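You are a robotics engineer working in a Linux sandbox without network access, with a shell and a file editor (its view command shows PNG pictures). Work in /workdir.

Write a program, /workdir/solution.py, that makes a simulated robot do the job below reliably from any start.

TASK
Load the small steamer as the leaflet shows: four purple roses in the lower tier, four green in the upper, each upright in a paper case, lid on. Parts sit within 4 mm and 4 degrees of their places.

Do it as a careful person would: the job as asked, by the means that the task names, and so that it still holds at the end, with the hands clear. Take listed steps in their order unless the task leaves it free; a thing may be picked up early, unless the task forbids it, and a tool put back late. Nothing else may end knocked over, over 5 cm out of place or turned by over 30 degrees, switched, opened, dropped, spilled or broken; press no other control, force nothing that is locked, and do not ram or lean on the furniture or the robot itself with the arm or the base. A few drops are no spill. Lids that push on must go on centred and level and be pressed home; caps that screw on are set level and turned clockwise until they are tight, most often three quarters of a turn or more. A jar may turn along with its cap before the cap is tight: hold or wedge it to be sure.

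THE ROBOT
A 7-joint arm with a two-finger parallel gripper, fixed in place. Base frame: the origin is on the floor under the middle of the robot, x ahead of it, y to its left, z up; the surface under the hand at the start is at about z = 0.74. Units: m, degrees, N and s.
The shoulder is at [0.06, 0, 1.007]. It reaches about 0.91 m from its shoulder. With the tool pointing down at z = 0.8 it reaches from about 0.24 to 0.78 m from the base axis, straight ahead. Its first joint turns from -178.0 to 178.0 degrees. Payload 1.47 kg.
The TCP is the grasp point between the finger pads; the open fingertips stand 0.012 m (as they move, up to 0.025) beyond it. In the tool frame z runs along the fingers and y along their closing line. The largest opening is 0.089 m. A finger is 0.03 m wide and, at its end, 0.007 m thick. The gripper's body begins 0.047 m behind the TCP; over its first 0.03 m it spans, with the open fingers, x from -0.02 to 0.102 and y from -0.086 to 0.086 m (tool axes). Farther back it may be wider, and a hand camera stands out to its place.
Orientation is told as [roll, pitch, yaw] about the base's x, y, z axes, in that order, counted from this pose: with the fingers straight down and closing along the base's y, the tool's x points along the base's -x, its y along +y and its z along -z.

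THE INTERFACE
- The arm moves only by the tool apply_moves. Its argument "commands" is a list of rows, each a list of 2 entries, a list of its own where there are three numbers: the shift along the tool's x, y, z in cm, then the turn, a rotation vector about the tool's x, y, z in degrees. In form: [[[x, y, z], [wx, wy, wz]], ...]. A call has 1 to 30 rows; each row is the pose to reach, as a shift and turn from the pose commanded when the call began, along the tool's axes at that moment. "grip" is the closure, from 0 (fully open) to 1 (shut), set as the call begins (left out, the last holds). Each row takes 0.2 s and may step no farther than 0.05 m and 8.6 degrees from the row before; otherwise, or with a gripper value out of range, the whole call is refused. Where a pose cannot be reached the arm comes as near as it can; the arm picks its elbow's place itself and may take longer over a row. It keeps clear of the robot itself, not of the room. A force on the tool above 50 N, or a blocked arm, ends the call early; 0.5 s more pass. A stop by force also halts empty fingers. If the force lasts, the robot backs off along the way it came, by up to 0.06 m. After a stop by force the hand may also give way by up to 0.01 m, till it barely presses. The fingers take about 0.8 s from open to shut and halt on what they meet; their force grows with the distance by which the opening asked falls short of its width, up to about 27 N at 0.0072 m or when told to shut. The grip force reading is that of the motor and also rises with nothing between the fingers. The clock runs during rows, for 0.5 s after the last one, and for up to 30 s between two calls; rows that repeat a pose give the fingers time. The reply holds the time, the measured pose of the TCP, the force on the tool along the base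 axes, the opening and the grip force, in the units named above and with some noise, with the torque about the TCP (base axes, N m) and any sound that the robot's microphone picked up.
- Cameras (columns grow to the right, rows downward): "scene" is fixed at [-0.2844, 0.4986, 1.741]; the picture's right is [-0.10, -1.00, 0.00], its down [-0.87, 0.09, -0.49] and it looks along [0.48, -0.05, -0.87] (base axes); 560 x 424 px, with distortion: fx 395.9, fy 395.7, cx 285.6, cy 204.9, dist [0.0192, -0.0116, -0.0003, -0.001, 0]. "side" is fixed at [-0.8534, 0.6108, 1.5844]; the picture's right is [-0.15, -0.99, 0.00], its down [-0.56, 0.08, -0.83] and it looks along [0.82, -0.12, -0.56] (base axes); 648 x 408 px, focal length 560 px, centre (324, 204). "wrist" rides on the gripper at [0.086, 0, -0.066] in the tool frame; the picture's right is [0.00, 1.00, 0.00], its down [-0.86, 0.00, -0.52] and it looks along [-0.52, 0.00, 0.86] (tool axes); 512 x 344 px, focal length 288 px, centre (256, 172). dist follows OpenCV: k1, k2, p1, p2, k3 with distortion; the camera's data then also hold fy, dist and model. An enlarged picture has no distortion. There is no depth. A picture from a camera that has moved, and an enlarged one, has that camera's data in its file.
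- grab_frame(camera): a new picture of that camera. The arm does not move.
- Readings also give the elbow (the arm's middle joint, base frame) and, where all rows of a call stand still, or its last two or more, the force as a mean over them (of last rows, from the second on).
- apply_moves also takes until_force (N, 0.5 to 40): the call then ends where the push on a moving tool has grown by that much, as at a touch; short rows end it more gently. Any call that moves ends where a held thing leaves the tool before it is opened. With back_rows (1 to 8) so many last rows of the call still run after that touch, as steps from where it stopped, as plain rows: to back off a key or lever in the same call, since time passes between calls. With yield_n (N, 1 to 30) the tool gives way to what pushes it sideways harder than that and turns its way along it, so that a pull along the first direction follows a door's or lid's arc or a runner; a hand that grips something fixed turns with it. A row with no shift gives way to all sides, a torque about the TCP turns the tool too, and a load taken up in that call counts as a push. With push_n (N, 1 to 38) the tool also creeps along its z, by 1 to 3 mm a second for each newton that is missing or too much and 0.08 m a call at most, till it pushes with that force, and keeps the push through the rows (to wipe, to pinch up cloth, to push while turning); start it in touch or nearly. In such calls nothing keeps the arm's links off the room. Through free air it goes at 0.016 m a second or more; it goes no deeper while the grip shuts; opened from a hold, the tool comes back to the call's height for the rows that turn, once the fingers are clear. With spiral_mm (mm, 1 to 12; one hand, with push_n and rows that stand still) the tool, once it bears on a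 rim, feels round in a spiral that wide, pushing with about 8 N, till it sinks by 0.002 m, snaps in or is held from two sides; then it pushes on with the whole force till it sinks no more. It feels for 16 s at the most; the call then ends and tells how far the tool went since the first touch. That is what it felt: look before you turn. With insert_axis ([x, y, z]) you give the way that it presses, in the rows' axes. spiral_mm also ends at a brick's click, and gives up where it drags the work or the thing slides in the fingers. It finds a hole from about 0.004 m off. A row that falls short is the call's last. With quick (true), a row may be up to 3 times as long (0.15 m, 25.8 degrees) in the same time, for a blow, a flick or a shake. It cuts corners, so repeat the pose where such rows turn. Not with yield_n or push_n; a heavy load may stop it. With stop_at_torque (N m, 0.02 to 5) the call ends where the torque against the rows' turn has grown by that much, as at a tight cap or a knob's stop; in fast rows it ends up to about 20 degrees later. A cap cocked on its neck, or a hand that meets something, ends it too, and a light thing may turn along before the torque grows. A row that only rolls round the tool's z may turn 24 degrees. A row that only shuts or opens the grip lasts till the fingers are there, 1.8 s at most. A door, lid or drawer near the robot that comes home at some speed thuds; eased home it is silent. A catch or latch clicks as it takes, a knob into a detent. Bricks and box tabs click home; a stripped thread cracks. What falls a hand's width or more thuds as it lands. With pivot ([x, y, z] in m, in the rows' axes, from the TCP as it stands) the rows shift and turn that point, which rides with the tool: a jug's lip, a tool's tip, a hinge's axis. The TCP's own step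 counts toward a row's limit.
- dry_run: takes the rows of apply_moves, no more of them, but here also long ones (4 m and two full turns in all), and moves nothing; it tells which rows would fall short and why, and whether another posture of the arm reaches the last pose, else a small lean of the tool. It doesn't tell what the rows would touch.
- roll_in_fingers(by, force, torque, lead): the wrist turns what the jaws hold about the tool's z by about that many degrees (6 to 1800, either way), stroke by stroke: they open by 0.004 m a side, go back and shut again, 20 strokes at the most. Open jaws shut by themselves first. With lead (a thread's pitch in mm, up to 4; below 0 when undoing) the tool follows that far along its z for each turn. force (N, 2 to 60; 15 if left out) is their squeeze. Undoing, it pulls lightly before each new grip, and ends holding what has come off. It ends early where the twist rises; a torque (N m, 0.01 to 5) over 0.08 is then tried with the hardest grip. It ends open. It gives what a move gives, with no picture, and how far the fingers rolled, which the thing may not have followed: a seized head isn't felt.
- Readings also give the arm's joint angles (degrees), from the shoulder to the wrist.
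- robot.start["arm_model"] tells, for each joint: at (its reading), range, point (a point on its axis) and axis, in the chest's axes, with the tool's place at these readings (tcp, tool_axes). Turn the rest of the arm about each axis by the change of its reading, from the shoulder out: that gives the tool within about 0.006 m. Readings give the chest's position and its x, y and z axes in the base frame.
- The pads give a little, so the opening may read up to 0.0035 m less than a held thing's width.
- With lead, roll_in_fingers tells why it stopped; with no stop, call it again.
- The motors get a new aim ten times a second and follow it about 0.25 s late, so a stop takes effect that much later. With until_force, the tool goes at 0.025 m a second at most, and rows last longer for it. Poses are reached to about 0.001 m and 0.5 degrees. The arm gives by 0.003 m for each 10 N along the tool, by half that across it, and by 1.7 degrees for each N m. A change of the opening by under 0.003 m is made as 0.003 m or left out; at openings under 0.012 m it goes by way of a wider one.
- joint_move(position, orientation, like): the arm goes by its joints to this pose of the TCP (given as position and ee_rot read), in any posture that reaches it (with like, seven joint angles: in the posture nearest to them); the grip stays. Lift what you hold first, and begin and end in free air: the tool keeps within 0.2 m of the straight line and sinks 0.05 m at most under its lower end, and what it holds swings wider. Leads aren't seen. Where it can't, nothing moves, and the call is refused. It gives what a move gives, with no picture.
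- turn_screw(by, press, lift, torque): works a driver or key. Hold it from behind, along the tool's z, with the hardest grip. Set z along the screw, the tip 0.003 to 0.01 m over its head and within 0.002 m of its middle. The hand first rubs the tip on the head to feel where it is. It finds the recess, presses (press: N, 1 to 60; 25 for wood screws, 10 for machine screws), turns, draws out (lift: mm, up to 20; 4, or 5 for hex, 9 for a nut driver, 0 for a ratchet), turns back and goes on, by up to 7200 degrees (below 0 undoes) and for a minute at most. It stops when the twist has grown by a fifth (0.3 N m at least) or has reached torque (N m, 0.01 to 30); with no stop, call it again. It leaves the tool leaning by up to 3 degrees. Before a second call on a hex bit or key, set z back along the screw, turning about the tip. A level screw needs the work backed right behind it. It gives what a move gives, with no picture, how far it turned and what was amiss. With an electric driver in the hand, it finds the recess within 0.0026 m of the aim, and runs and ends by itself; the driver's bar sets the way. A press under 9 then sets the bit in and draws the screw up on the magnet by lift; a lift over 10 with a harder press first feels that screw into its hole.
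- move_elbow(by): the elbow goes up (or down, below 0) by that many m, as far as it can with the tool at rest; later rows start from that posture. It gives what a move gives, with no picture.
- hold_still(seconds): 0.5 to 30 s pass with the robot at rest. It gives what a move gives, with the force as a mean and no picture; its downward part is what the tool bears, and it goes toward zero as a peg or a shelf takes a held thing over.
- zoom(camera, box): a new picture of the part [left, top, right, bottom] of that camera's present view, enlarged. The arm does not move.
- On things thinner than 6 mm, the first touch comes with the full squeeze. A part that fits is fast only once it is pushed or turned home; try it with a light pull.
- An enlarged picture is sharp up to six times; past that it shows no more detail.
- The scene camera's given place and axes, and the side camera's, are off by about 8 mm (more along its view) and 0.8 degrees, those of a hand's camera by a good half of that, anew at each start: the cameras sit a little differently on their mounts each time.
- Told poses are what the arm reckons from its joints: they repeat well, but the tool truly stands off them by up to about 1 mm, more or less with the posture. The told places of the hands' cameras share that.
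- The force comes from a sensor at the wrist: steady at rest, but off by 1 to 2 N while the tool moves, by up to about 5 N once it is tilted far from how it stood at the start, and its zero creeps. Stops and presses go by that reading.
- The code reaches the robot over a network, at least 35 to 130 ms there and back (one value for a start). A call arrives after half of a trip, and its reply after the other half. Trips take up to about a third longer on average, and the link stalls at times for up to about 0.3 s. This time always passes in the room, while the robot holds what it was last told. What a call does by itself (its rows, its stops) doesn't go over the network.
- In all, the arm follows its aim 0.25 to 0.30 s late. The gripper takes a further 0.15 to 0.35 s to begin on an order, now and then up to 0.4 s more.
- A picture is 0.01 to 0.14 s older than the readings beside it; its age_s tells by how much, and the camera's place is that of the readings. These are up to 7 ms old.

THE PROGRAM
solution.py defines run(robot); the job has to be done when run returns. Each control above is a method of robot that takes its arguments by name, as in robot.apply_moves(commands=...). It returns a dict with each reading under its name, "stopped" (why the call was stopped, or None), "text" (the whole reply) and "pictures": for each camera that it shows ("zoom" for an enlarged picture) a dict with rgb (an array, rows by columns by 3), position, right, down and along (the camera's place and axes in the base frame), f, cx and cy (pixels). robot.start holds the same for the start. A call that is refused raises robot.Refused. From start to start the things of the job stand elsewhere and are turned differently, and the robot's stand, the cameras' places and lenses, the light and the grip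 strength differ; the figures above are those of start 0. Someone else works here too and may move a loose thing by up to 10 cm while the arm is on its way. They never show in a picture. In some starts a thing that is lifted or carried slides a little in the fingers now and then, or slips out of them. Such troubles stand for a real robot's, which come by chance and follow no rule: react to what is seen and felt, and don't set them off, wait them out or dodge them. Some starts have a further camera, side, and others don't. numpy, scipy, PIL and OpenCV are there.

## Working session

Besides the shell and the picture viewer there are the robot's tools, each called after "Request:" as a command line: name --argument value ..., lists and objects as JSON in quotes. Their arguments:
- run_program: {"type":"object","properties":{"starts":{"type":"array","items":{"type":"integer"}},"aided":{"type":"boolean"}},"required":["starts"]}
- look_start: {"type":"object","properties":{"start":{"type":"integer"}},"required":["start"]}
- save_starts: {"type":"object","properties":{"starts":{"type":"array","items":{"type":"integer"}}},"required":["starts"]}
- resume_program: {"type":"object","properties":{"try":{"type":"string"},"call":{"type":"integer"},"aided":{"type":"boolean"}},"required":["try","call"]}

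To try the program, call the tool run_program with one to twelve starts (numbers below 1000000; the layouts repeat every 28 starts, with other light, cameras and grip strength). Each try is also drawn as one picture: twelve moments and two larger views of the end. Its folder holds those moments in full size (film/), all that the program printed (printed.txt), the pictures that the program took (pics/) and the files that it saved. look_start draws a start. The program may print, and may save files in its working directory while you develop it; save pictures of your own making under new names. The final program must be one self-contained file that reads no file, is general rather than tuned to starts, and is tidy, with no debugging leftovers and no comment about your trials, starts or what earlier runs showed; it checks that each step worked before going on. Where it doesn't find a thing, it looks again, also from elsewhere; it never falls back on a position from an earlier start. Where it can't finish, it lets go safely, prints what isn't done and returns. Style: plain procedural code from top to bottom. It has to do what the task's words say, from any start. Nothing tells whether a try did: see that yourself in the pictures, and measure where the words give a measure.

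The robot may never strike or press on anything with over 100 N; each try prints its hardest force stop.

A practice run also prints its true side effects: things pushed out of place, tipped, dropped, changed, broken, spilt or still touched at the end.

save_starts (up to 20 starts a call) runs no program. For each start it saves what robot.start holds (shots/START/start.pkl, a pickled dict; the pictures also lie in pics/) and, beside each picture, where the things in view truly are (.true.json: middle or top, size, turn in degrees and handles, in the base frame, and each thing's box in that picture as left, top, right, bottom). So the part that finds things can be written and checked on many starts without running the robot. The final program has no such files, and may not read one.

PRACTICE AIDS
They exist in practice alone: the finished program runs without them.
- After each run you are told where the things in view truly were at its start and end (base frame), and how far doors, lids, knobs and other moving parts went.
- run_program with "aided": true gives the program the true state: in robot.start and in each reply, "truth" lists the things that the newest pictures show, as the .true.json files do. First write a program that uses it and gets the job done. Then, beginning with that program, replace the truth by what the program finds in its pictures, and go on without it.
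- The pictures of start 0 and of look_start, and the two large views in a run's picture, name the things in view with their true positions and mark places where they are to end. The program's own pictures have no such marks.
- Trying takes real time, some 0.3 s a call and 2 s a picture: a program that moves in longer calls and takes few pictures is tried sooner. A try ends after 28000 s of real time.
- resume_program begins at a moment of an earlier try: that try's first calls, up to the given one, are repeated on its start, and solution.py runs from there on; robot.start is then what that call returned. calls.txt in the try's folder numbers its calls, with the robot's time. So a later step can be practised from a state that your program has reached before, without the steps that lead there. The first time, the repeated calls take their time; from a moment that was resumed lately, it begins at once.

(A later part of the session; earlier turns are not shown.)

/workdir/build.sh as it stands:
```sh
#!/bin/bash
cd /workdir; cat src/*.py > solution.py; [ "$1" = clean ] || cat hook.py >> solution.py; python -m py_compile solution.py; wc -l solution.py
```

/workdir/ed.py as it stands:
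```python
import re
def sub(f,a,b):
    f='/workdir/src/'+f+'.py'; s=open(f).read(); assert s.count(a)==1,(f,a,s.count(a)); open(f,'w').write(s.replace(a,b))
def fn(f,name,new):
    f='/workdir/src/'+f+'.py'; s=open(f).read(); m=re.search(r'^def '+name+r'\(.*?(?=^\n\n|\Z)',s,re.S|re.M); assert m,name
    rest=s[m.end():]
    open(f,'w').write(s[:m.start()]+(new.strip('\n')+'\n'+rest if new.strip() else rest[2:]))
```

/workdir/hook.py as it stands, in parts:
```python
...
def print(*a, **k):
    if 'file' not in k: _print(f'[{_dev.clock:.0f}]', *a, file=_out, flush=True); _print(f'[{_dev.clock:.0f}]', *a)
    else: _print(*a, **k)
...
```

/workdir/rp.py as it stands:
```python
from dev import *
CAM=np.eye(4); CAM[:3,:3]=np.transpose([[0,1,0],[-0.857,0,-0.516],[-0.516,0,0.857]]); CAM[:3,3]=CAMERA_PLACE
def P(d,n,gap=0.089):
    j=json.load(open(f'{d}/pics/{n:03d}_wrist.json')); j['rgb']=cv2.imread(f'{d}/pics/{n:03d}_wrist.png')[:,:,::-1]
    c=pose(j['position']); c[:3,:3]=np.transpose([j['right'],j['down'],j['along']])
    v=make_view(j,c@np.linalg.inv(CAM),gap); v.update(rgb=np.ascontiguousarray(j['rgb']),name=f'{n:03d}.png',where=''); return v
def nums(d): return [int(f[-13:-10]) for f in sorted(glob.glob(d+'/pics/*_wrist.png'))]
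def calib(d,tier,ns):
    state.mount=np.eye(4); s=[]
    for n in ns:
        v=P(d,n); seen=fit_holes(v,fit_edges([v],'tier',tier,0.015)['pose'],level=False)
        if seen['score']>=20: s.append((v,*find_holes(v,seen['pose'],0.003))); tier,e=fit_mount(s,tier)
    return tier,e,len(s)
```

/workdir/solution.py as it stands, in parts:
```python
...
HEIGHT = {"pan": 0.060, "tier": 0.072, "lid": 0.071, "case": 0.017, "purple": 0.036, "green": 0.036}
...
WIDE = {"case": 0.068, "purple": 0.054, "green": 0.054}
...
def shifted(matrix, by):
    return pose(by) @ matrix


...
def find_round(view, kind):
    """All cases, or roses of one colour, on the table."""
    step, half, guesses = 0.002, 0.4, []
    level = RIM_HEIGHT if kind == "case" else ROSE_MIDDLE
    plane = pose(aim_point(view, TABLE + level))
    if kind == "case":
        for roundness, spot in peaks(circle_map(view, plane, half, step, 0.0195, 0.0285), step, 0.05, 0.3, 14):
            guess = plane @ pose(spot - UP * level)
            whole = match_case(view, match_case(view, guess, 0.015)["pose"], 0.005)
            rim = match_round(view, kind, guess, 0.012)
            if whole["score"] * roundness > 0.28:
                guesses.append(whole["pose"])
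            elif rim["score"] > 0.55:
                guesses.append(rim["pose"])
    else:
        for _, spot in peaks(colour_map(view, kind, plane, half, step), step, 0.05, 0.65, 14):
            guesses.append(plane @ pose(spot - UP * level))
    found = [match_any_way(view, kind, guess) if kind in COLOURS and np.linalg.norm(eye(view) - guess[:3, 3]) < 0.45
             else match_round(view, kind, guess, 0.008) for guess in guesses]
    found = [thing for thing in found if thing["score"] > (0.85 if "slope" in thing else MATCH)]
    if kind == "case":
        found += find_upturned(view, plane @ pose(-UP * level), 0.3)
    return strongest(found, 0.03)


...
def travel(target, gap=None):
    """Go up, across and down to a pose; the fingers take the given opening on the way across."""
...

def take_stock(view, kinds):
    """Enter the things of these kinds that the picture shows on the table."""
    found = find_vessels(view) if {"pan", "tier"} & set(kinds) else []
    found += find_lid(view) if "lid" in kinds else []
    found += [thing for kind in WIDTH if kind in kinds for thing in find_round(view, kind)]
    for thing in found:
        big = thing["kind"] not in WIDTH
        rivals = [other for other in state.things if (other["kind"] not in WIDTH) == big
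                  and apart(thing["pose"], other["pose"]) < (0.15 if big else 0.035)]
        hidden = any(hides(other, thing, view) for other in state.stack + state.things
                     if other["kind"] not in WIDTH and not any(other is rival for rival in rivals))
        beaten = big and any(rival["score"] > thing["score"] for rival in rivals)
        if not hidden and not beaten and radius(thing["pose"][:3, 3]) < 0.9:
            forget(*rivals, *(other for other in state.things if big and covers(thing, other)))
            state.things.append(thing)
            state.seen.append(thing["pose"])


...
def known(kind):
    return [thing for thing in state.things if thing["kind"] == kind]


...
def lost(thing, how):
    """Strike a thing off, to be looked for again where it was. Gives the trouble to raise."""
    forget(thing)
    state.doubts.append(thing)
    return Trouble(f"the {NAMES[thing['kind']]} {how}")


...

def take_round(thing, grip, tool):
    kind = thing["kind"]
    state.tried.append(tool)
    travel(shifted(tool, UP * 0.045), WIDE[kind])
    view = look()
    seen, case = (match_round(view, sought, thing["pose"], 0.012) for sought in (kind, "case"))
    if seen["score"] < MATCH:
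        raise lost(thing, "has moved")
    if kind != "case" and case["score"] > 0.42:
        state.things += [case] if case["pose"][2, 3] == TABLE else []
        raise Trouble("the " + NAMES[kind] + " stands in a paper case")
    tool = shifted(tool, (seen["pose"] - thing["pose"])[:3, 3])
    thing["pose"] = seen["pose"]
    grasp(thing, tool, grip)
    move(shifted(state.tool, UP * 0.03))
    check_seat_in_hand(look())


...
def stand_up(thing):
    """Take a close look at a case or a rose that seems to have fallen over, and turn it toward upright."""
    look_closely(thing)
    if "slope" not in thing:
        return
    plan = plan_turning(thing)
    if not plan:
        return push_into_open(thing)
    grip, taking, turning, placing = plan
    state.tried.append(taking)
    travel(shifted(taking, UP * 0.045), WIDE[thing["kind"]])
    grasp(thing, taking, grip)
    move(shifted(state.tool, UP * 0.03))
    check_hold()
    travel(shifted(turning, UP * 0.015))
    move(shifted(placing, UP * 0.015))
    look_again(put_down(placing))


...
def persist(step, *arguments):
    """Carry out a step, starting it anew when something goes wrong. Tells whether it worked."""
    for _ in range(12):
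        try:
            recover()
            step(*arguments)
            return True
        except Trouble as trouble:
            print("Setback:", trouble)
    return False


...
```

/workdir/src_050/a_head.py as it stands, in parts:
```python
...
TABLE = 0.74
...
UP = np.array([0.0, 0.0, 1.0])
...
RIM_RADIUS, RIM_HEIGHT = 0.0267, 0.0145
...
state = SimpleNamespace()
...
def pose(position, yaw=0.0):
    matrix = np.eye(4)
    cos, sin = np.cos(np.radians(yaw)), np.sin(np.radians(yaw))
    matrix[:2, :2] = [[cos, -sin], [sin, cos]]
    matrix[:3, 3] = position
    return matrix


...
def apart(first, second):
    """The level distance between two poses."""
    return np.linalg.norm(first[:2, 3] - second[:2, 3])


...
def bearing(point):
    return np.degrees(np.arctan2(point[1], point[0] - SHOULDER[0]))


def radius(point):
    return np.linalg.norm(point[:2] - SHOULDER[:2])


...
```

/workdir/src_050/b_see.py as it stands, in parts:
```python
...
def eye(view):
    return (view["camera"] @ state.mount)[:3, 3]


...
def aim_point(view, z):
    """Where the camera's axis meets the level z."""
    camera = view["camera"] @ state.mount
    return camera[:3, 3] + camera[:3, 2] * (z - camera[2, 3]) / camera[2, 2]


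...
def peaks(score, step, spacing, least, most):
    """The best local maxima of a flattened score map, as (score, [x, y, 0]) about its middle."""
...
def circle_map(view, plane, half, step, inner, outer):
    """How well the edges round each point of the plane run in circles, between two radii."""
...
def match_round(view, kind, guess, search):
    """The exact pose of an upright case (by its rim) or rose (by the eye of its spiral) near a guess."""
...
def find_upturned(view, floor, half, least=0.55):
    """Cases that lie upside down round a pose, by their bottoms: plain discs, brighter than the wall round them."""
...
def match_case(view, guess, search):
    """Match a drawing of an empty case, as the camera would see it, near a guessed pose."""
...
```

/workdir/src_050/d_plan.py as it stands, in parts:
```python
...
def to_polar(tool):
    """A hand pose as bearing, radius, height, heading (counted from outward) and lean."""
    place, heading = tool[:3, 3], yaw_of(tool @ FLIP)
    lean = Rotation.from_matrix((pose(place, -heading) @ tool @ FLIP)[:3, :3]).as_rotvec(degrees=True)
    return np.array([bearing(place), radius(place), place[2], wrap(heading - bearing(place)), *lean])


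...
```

View /workdir/v/t.png

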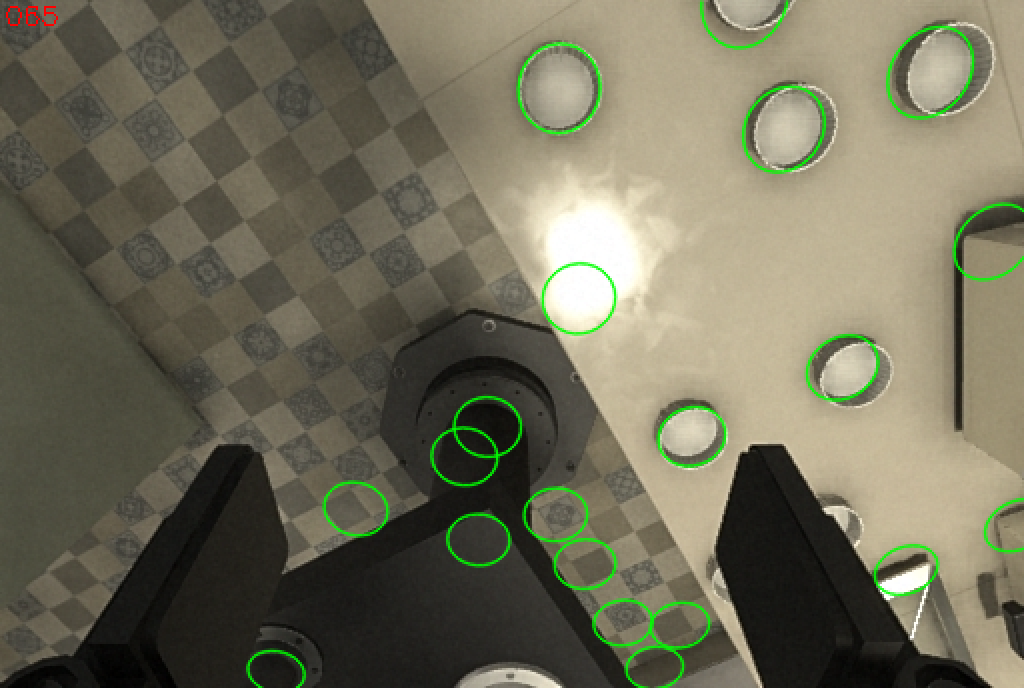

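```bash
cd /workdir; cat > t6.py <<'E'
from rp import *
from multiprocessing import Pool
cv2.setNumThreads(1)
def one(d):
    state.mount=np.eye(4); state.white=np.array([5.3,5.3,5.2]); good=[]; weak=[]; N=nums(d)
    for n in N[1:]:
        j=json.load(open(f'{d}/pics/{n:03d}_wrist.json'))
        if j['position'][2]<1.095 or n>140: continue
        view=P(d,n); p=to_polar(view['tool'])
        if abs(p[2]-1.08)>0.01 and abs(p[2]-1.05)>0.01: continue
        step,half=0.002,0.4; plane = pose(aim_point(view, TABLE + RIM_HEIGHT))
        for roundness, spot in peaks(circle_map(view, plane, half, step, 0.0195, 0.0285), step, 0.05, 0.3, 14):
            guess = plane @ pose(spot - UP * RIM_HEIGHT)
            whole = match_case(view, match_case(view, guess, 0.015)["pose"], 0.005); rim = match_round(view, 'case', guess, 0.012)
            rec=(n,guess,roundness*whole['score'],rim['score'])
            if rec[2]>0.36 and rec[3]>0.5: good.append(rec)
            elif rec[3]>0.44 or (rec[2]>0.22 and rec[3]>0.28): weak.append(rec)
        for t in find_upturned(view, plane @ pose(-UP * RIM_HEIGHT), 0.3,0.42): weak.append((n,t['pose'],-1,t['score']))
    out=[f"{d[9:]} n{n} xy {g[:2,3].round(2)} r {radius(g[:3,3]):.2f} b {bearing(g[:3,3]):.0f} whole {w:.2f} rim {r:.2f}" for n,g,w,r in weak if all(apart(g,o[1])>0.035 for o in good)]
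    ext=[(radius(g[1][:3,3]),bearing(g[1][:3,3])) for g in good]
    return out,ext
if __name__=='__main__':
    E=[]
    for out,ext in Pool(2).imap(one,sorted(glob.glob('runs/05[0-2]_*'))):
        for o in out: print(o,flush=True)
        E+=ext
    E=np.array(E); print(E.min(0),E.max(0))
E
time python t6.py
```

```text
start114 n32 xy [-0.1   0.84] r 0.86 b 101 whole 0.24 rim 0.34
start115 n40 xy [0.72 0.4 ] r 0.77 b 31 whole 0.10 rim 0.50
start116 n63 xy [0.9  0.21] r 0.86 b 14 whole 0.05 rim 0.53
start117 n53 xy [0.71 0.56] r 0.86 b 41 whole 0.08 rim 0.46
start117 n53 xy [0.62 0.64] r 0.85 b 49 whole 0.08 rim 0.44
start117 n56 xy [0.67 0.59] r 0.85 b 44 whole 0.13 rim 0.50
start117 n67 xy [-0.1   0.17] r 0.23 b 133 whole 0.09 rim 0.53
start118 n5 xy [0.16 0.32] r 0.34 b 72 whole 0.27 rim 0.47
start118 n23 xy [0.15 0.49] r 0.50 b 80 whole 0.42 rim 0.47
start118 n23 xy [0.17 0.32] r 0.34 b 72 whole 0.30 rim 0.35
start118 n27 xy [0.13 0.5 ] r 0.50 b 82 whole 0.00 rim 0.51
start118 n43 xy [0.15 0.49] r 0.50 b 80 whole 0.55 rim 0.30
start120 n5 xy [0.18 0.8 ] r 0.81 b 82 whole 0.00 rim 0.59
start120 n5 xy [0.43 0.34] r 0.50 b 43 whole 0.00 rim 0.56
start120 n23 xy [0.19 0.81] r 0.82 b 81 whole 0.43 rim 0.44
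start120 n25 xy [0.42 0.34] r 0.50 b 43 whole 0.00 rim 0.50
start120 n28 xy [0.18 0.81] r 0.81 b 82 whole 0.47 rim 0.47
start122 n30 xy [0.61 0.09] r 0.56 b 9 whole -0.02 rim 0.47
start122 n57 xy [ 1.02 -0.29] r 1.01 b -17 whole 0.11 rim 0.49
start122 n57 xy [ 1.   -0.26] r 0.97 b -15 whole 0.14 rim 0.47
start123 n52 xy [0.22 0.79] r 0.81 b 79 whole 0.06 rim 0.51
start124 n5 xy [0.42 0.39] r 0.53 b 47 whole 0.00 rim 0.67
start124 n23 xy [0.42 0.39] r 0.53 b 47 whole 0.00 rim 0.64
start124 n30 xy [0.84 0.03] r 0.78 b 2 whole 0.04 rim 0.48
start125 n33 xy [0.18 0.81] r 0.82 b 81 whole 0.44 rim 0.48
start125 n33 xy [0.16 0.32] r 0.34 b 72 whole 0.00 rim 0.49
start125 n33 xy [0.12 0.53] r 0.54 b 83 whole 0.26 rim 0.31
start125 n36 xy [0.11 0.53] r 0.53 b 84 whole 0.35 rim 0.68
start125 n36 xy [0.16 0.32] r 0.34 b 72 whole 0.33 rim 0.46
start126 n5 xy [0.29 0.3 ] r 0.37 b 53 whole 0.19 rim 0.56
start127 n11 xy [0.56 0.08] r 0.50 b 9 whole 0.04 rim 0.44
start127 n37 xy [0.39 0.24] r 0.41 b 37 whole 0.00 rim 0.51
start127 n61 xy [0.71 0.67] r 0.94 b 46 whole 0.06 rim 0.48
start127 n63 xy [0.66 0.69] r 0.92 b 49 whole 0.09 rim 0.51
start128 n36 xy [0.44 0.1 ] r 0.40 b 14 whole 0.00 rim 0.49
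start129 n5 xy [0.22 0.8 ] r 0.81 b 79 whole 0.27 rim 0.50
start131 n54 xy [ 0.96 -0.09] r 0.91 b -5 whole 0.11 rim 0.46
start131 n57 xy [0.95 0.09] r 0.90 b 6 whole 0.10 rim 0.48
start131 n70 xy [ 0.46 -0.08] r 0.41 b -11 whole 0.13 rim 0.44
start131 n70 xy [ 0.47 -0.02] r 0.41 b -3 whole -1.00 rim 0.53
start132 n23 xy [0.42 0.06] r 0.37 b 9 whole 0.17 rim 0.54
start132 n57 xy [ 1.03 -0.29] r 1.02 b -17 whole 0.10 rim 0.51
start132 n57 xy [ 1.03 -0.11] r 0.97 b -7 whole 0.04 rim 0.49
start132 n60 xy [1.03 0.1 ] r 0.98 b 6 whole 0.10 rim 0.45
start133 n5 xy [0.17 0.48] r 0.49 b 77 whole 0.36 rim 0.48
start133 n5 xy [0.55 0.7 ] r 0.86 b 55 whole 0.12 rim 0.45
start133 n22 xy [0.17 0.48] r 0.49 b 77 whole 0.41 rim 0.47
start133 n25 xy [-0.1   0.59] r 0.61 b 106 whole 0.33 rim 0.59
start133 n28 xy [0.18 0.48] r 0.49 b 76 whole 0.33 rim 0.31
start134 n29 xy [ 0.83 -0.02] r 0.77 b -1 whole 0.02 rim 0.44
start134 n56 xy [ 0.88 -0.12] r 0.83 b -8 whole 0.09 rim 0.46
start134 n56 xy [ 0.99 -0.33] r 0.99 b -19 whole 0.08 rim 0.48
start134 n59 xy [ 0.89 -0.16] r 0.85 b -11 whole 0.11 rim 0.44
start134 n61 xy [ 0.93 -0.23] r 0.90 b -15 whole 0.00 rim 0.52
start134 n74 xy [ 0.36 -0.11] r 0.32 b -20 whole 0.18 rim 0.52
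start135 n5 xy [0.48 0.24] r 0.49 b 30 whole 0.34 rim 0.32
start135 n24 xy [0.48 0.24] r 0.49 b 30 whole 0.33 rim 0.48
start135 n28 xy [0.56 0.11] r 0.51 b 13 whole -1.00 rim 0.51
start135 n30 xy [0.39 0.08] r 0.34 b 14 whole 0.00 rim 0.45
start135 n34 xy [ 0.58 -0.07] r 0.53 b -8 whole 0.00 rim 0.46
start136 n33 xy [0.06 0.5 ] r 0.50 b 90 whole 0.00 rim 0.53
start136 n38 xy [0.06 0.5 ] r 0.50 b 90 whole 0.29 rim 0.56
start136 n40 xy [0.05 0.5 ] r 0.50 b 91 whole 0.00 rim 0.50
start136 n45 xy [0.07 0.5 ] r 0.50 b 89 whole 0.00 rim 0.47
start137 n49 xy [1.15 0.14] r 1.10 b 7 whole 0.00 rim 0.52
start138 n40 xy [0.78 0.21] r 0.75 b 16 whole 0.00 rim 0.46
start139 n27 xy [0.56 0.04] r 0.50 b 5 whole -1.00 rim 0.45
start139 n52 xy [ 0.91 -0.34] r 0.92 b -22 whole 0.00 rim 0.47
start139 n52 xy [ 0.91 -0.2 ] r 0.88 b -13 whole 0.10 rim 0.49
start139 n52 xy [ 0.91 -0.07] r 0.86 b -4 whole 0.05 rim 0.48
start139 n54 xy [ 0.88 -0.01] r 0.82 b -1 whole 0.13 rim 0.45
start139 n54 xy [ 1.02 -0.36] r 1.03 b -21 whole 0.06 rim 0.45
start139 n54 xy [ 0.88 -0.15] r 0.84 b -10 whole 0.09 rim 0.45
start140 n28 xy [0.11 0.79] r 0.80 b 86 whole 0.43 rim 0.44
start140 n30 xy [0.11 0.79] r 0.79 b 86 whole 0.42 rim 0.45
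start140 n30 xy [-0.01  0.77] r 0.77 b 95 whole 0.39 rim 0.43
start141 n10 xy [0.4  0.15] r 0.37 b 24 whole 0.41 rim 0.43
start141 n10 xy [0.88 0.01] r 0.82 b 1 whole 0.04 rim 0.44
start141 n10 xy [0.55 0.13] r 0.51 b 14 whole -1.00 rim 0.46
start141 n29 xy [0.4  0.15] r 0.37 b 24 whole 0.40 rim 0.37
start141 n29 xy [0.54 0.15] r 0.51 b 17 whole -1.00 rim 0.50
start141 n31 xy [0.39 0.15] r 0.37 b 25 whole 0.44 rim 0.43
start141 n31 xy [0.4  0.37] r 0.50 b 48 whole 0.34 rim 0.46
start141 n34 xy [0.4  0.39] r 0.51 b 49 whole 0.55 rim 0.35
start141 n34 xy [0.42 0.69] r 0.78 b 63 whole 0.23 rim 0.34
start141 n34 xy [0.21 0.3 ] r 0.33 b 63 whole 0.10 rim 0.46
start141 n37 xy [0.4  0.15] r 0.37 b 24 whole 0.27 rim 0.45
start141 n42 xy [ 0.37 -0.22] r 0.38 b -36 whole 0.30 rim 0.30
start141 n46 xy [ 0.37 -0.22] r 0.38 b -35 whole 0.23 rim 0.34
[0.29 8.21] [  0.85 103.3 ]
real	0m37.067s
user	1m7.736s
sys	0m1.288s
```

```bash
cd /workdir; cat > e1.py <<'E'
from ed import *
sub('b_see','''    """All cases, or roses of one colour, on the table."""
''','''    """All cases, or roses of one colour, on the table.

    Beside the steamer, which may hide a part of it, a case is known by its rim alone.
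    """
''')
sub('b_see','''            elif rim["score"] > 0.55:
''','''            elif rim["score"] > 0.55 and any(apart(rim["pose"], part["pose"]) < 0.17 for part in state.stack):
''')
sub('e_move','''        if not hidden and not beaten and radius(thing["pose"][:3, 3]) < 0.9:
''','''        if not hidden and not beaten and in_work_area(thing["pose"][:3, 3]):
''')
sub('e_move','''def take_stock(view, kinds):''','''def in_work_area(point):
    """Whether a point is within the arm's range, and not on the robot's own stand or behind it."""
    return 0.2 < radius(point) < 0.9 and abs(bearing(point)) < 120


def take_stock(view, kinds):''')
sub('f_job','''def take_round(thing, grip, tool):
    kind = thing["kind"]
    state.tried.append(tool)
    travel(shifted(tool, UP * 0.045), WIDE[kind])
''','''def approach(thing, tool):
    """Bring the open fingers over a case or a rose. One that they cannot get to is struck off."""
    state.tried.append(tool)
    try:
        travel(shifted(tool, UP * 0.045), WIDE[thing["kind"]])
    except Trouble as trouble:
        raise lost(thing, f"is not reached, as {trouble}") from trouble


def take_round(thing, grip, tool):
    """Pick up an upright case or rose, aiming anew from just above it."""
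    kind = thing["kind"]
    approach(thing, tool)
''')
sub('f_job','''    state.tried.append(taking)
    travel(shifted(taking, UP * 0.045), WIDE[thing["kind"]])
''','''    approach(thing, taking)
''')
sub('f_job','''        except Trouble as trouble:
            print("Setback:", trouble)''','''        except (Trouble, state.robot.Refused) as trouble:
            print("Setback:", trouble)''')
E
python e1.py; ./build.sh clean; awk 'length>120' solution.py; diff <(cat src_050/*.py) solution.py
cat > t7.py <<'E'
from rp import *
from multiprocessing import Pool
cv2.setNumThreads(1)
def one(d):
    vars(state).update(things=[],stack=[],seen=[],inside=[],tried=[],shades=[],mount=np.eye(4)); N=nums(d); k=0
    for n in N[1:]:
        v=P(d,n); p=to_polar(v['tool'])
        if n>140: break
        if abs(p[2]-1.08)>0.01 and abs(p[2]-1.05)>0.01: continue
        state.shades.append(v["colour"][v["grey"] > np.median(v["grey"])][::50]); state.white=np.median(np.concatenate(state.shades),0)
        take_stock(v,list(HEIGHT)); k+=1
    return d[9:],k,[len(known(x)) for x in HEIGHT]
if __name__=='__main__':
    for r in Pool(2).imap(one,sorted(glob.glob('runs/05[0-2]_*'))): print(*r,flush=True)
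E
time python t7.py
```

```text
1600 solution.py
353c353,356
<     """All cases, or roses of one colour, on the table."""
---
>     """All cases, or roses of one colour, on the table.
> 
>     Beside the steamer, which may hide a part of it, a case is known by its rim alone.
>     """
364c367
<             elif rim["score"] > 0.55:
---
>             elif rim["score"] > 0.55 and any(apart(rim["pose"], part["pose"]) < 0.17 for part in state.stack):
867a871,875
> def in_work_area(point):
>     """Whether a point is within the arm's range, and not on the robot's own stand or behind it."""
>     return 0.2 < radius(point) < 0.9 and abs(bearing(point)) < 120
> 
> 
880c888
<         if not hidden and not beaten and radius(thing["pose"][:3, 3]) < 0.9:
---
>         if not hidden and not beaten and in_work_area(thing["pose"][:3, 3]):
1282a1291,1299
> def approach(thing, tool):
>     """Bring the open fingers over a case or a rose. One that they cannot get to is struck off."""
>     state.tried.append(tool)
>     try:
>         travel(shifted(tool, UP * 0.045), WIDE[thing["kind"]])
>     except Trouble as trouble:
>         raise lost(thing, f"is not reached, as {trouble}") from trouble
> 
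> 
1283a1301
>     """Pick up an upright case or rose, aiming anew from just above it."""
1285,1286c1303
<     state.tried.append(tool)
<     travel(shifted(tool, UP * 0.045), WIDE[kind])
---
>     approach(thing, tool)
1436,1437c1453
<     state.tried.append(taking)
<     travel(shifted(taking, UP * 0.045), WIDE[thing["kind"]])
---
>     approach(thing, taking)
1568c1584
<         except Trouble as trouble:
---
>         except (Trouble, state.robot.Refused) as trouble:
start114 10 [1, 2, 1, 8, 4, 4]
start115 9 [1, 2, 1, 8, 4, 4]
start116 12 [1, 2, 1, 8, 4, 4]
start117 19 [1, 2, 1, 8, 4, 4]
start118 7 [1, 2, 1, 8, 4, 4]
start119 8 [1, 1, 1, 8, 4, 4]
start120 6 [1, 2, 1, 8, 4, 4]
start121 14 [1, 2, 1, 8, 4, 4]
start122 20 [1, 2, 1, 8, 4, 4]
start123 13 [1, 2, 1, 8, 4, 4]
start124 5 [1, 2, 1, 8, 4, 4]
start125 7 [1, 2, 1, 8, 4, 4]
start126 19 [1, 2, 1, 8, 4, 4]
start127 16 [1, 2, 1, 8, 4, 4]
start128 6 [1, 2, 1, 8, 4, 4]
start129 5 [1, 1, 1, 8, 4, 4]
start130 5 [1, 2, 1, 8, 4, 4]
start131 18 [1, 2, 1, 8, 4, 4]
start132 18 [1, 2, 1, 8, 4, 4]
start133 6 [1, 2, 1, 8, 4, 4]
start134 19 [1, 2, 1, 8, 4, 4]
start135 8 [1, 2, 1, 8, 4, 4]
start136 10 [1, 2, 1, 8, 4, 4]
start137 12 [1, 2, 1, 8, 4, 4]
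start138 9 [1, 2, 1, 8, 4, 4]
start139 17 [1, 2, 1, 7, 4, 4]
start140 5 [1, 2, 1, 8, 4, 4]
start141 12 [1, 2, 1, 8, 4, 4]
real	6m3.818s
user	11m45.139s
sys	0m0.888s
```

```bash
cd /workdir && cp -r src src_053 && ./build.sh clean && wc -l solution.py && tail -30 solution.py && cat f50.py && cat fin.py
```

```text
1600 solution.py
1600 solution.py
        put_down(state.held["from"] @ np.linalg.inv(state.held["grasp"]))
    rise()
    while state.doubts:
        look_again(state.doubts.pop())


def persist(step, *arguments):
    """Carry out a step, starting it anew when something goes wrong. Tells whether it worked."""
    for _ in range(12):
        try:
            recover()
            step(*arguments)
            return True
        except (Trouble, state.robot.Refused) as trouble:
            print("Setback:", trouble)
    return False


def run(robot):
    vars(state).update(robot=robot, mount=np.eye(4), held=None, things=[], stack=[], inside=[],
                       seen=[], shades=[], doubts=[], tried=[])
    note(robot.start)
    take_posture()
    steps = [("measuring the camera", calibrate), ("finding the things", search, ALL_THINGS),
             ("the lower tier", cover, "tier"), ("the purple roses", fill, "purple"),
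             ("the upper tier", cover, "tier"), ("the green roses", fill, "green"), ("the lid", cover, "lid")]
    while steps and persist(*steps[0][1:]):
        steps.pop(0)
    persist(take_posture)
    print("Not done: " + ", ".join(step[0] for step in steps) if steps else "The steamer is loaded.")
from fin import *
D={
114:((.595,.458,-45),[596,458,-45,596,458,-45],[596,514,598,402,651,457,538,458,538,458,653,458,596,401,597,514,540,457,597,401,653,458,540,458,596,402]),
115:((.733,.076,-95),[734,75,-95,733,75,-95],[778,112,690,38,776,111,769,31,769,32,776,110,691,39,696,119,690,40,698,118,697,119,770,32,769,32]),
116:((.525,.513,-44),[524,514,-45,525,513,135],[525,457,469,513,581,514,524,457,524,569,580,515,524,458,523,568,468,513,522,569,579,514,524,456,470,513]),
117:((.551,.385,-46),[552,386,-46,552,385,-46],[496,386,550,329,552,330,552,440,495,387,608,384,552,441,495,386,551,330,494,387,552,442,551,330,607,384]),
118:((.552,.385,-47),[552,385,133,551,385,134],[551,328,496,385,608,383,551,329,551,328,554,441,608,382,608,383,553,441,496,386,495,386,551,327,552,441]),
119:((.594,.437,-42),[595,437,-43,594,437,-43],[537,434,539,435,650,438,595,381,591,493,593,494,593,493,650,439,538,434,537,434,597,381,597,381,650,439]),
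120:((.555,.513,134),[556,514,-46,556,513,-46],[612,512,611,512,500,515,499,514,555,457,555,456,557,569,556,569,553,457,554,456,611,512,611,511,556,568]),
121:((.525,.417,-43),[526,416,136,527,418,-44],[527,362,470,416,524,473,529,363,524,474,583,420,528,362,523,474,470,416,525,473,470,417,469,416,583,418]),
122:((.615,.021,-87),[616,21,94,615,20,-86],[572,57,573,57,579,-21,658,-16,657,-17,578,-22,658,-18,652,63,574,58,657,-18,579,-21,577,-23,651,64]),
123:((.496,.47,44),[495,470,-136,497,470,44],[496,526,494,412,440,471,440,471,552,470,552,468,552,468,496,526,438,472,495,415,494,414,438,472,496,526]),
124:((.662,-.041,-86),[663,-42,-87,663,-42,-86],[620,-6,619,-6,620,-5,624,-85,625,-83,626,-84,703,-79,700,0,621,-4,704,-78,700,1,703,-80,705,-80]),
125:((.475,.418,-57),[475,420,-57,475,419,123],[421,430,420,430,530,408,464,363,529,408,487,473,463,364,529,407,464,364,420,430,420,429,488,474,488,473])}
for k,v in D.items(): err(k,*v)
sheet([f'runs/050_start{k}' for k in D],[v[0] for v in D.values()],'v/end50.png')
import sys,glob,json,cv2,numpy as np
def err(name,pan,tiers,parts):
    x,y,a=pan; c,s=np.cos(np.radians(a)),np.sin(np.radians(a)); R=np.array([[c,-s],[s,c]])
    slots=np.array([[i,j] for i in(.0398,-.0398) for j in(.0398,-.0398)])@R.T+[x,y]
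    P=np.array(parts).reshape(-1,2)/1000; e=np.linalg.norm(P[:,None]-slots,axis=2).min(1)*1000
    T=np.array(tiers).reshape(2,3)
    print(name,'tiers mm',np.hypot(T[:,0]/1000-x,T[:,1]/1000-y).round(4)*1000,'deg',(T[:,2]-a+90)%180-90,'worst case/rose mm %.1f'%e.max(),len(P))
def sheet(dirs,pans,out):
    rows=[]
    for d,(x,y,_) in zip(dirs,pans):
        fs=sorted(glob.glob(d+'/pics/*_wrist.png')); pick={}
        for f in fs:
            j=json.load(open(f[:-3]+'json')); p=np.array(j['position'])+0.22*np.array(j['along'])
            if np.hypot(p[0]-x,p[1]-y)<0.015:
                for k,z in enumerate((0.8045,0.866)):
                    if abs(p[2]-z)<0.012: pick[k]=f
        ims=[cv2.imread(f) for f in (pick[0],pick[1],fs[-1])]
        ims=[cv2.resize(i[:,70:442],None,fx=.72,fy=.72,interpolation=cv2.INTER_AREA) for i in ims]
        im=np.hstack(ims); cv2.putText(im,d.split('start')[1],(2,20),0,0.7,(0,0,255),2); rows.append(im)
    cv2.imwrite(out,np.vstack([np.hstack(rows[i:i+2]) for i in range(0,len(rows),2)]))
```

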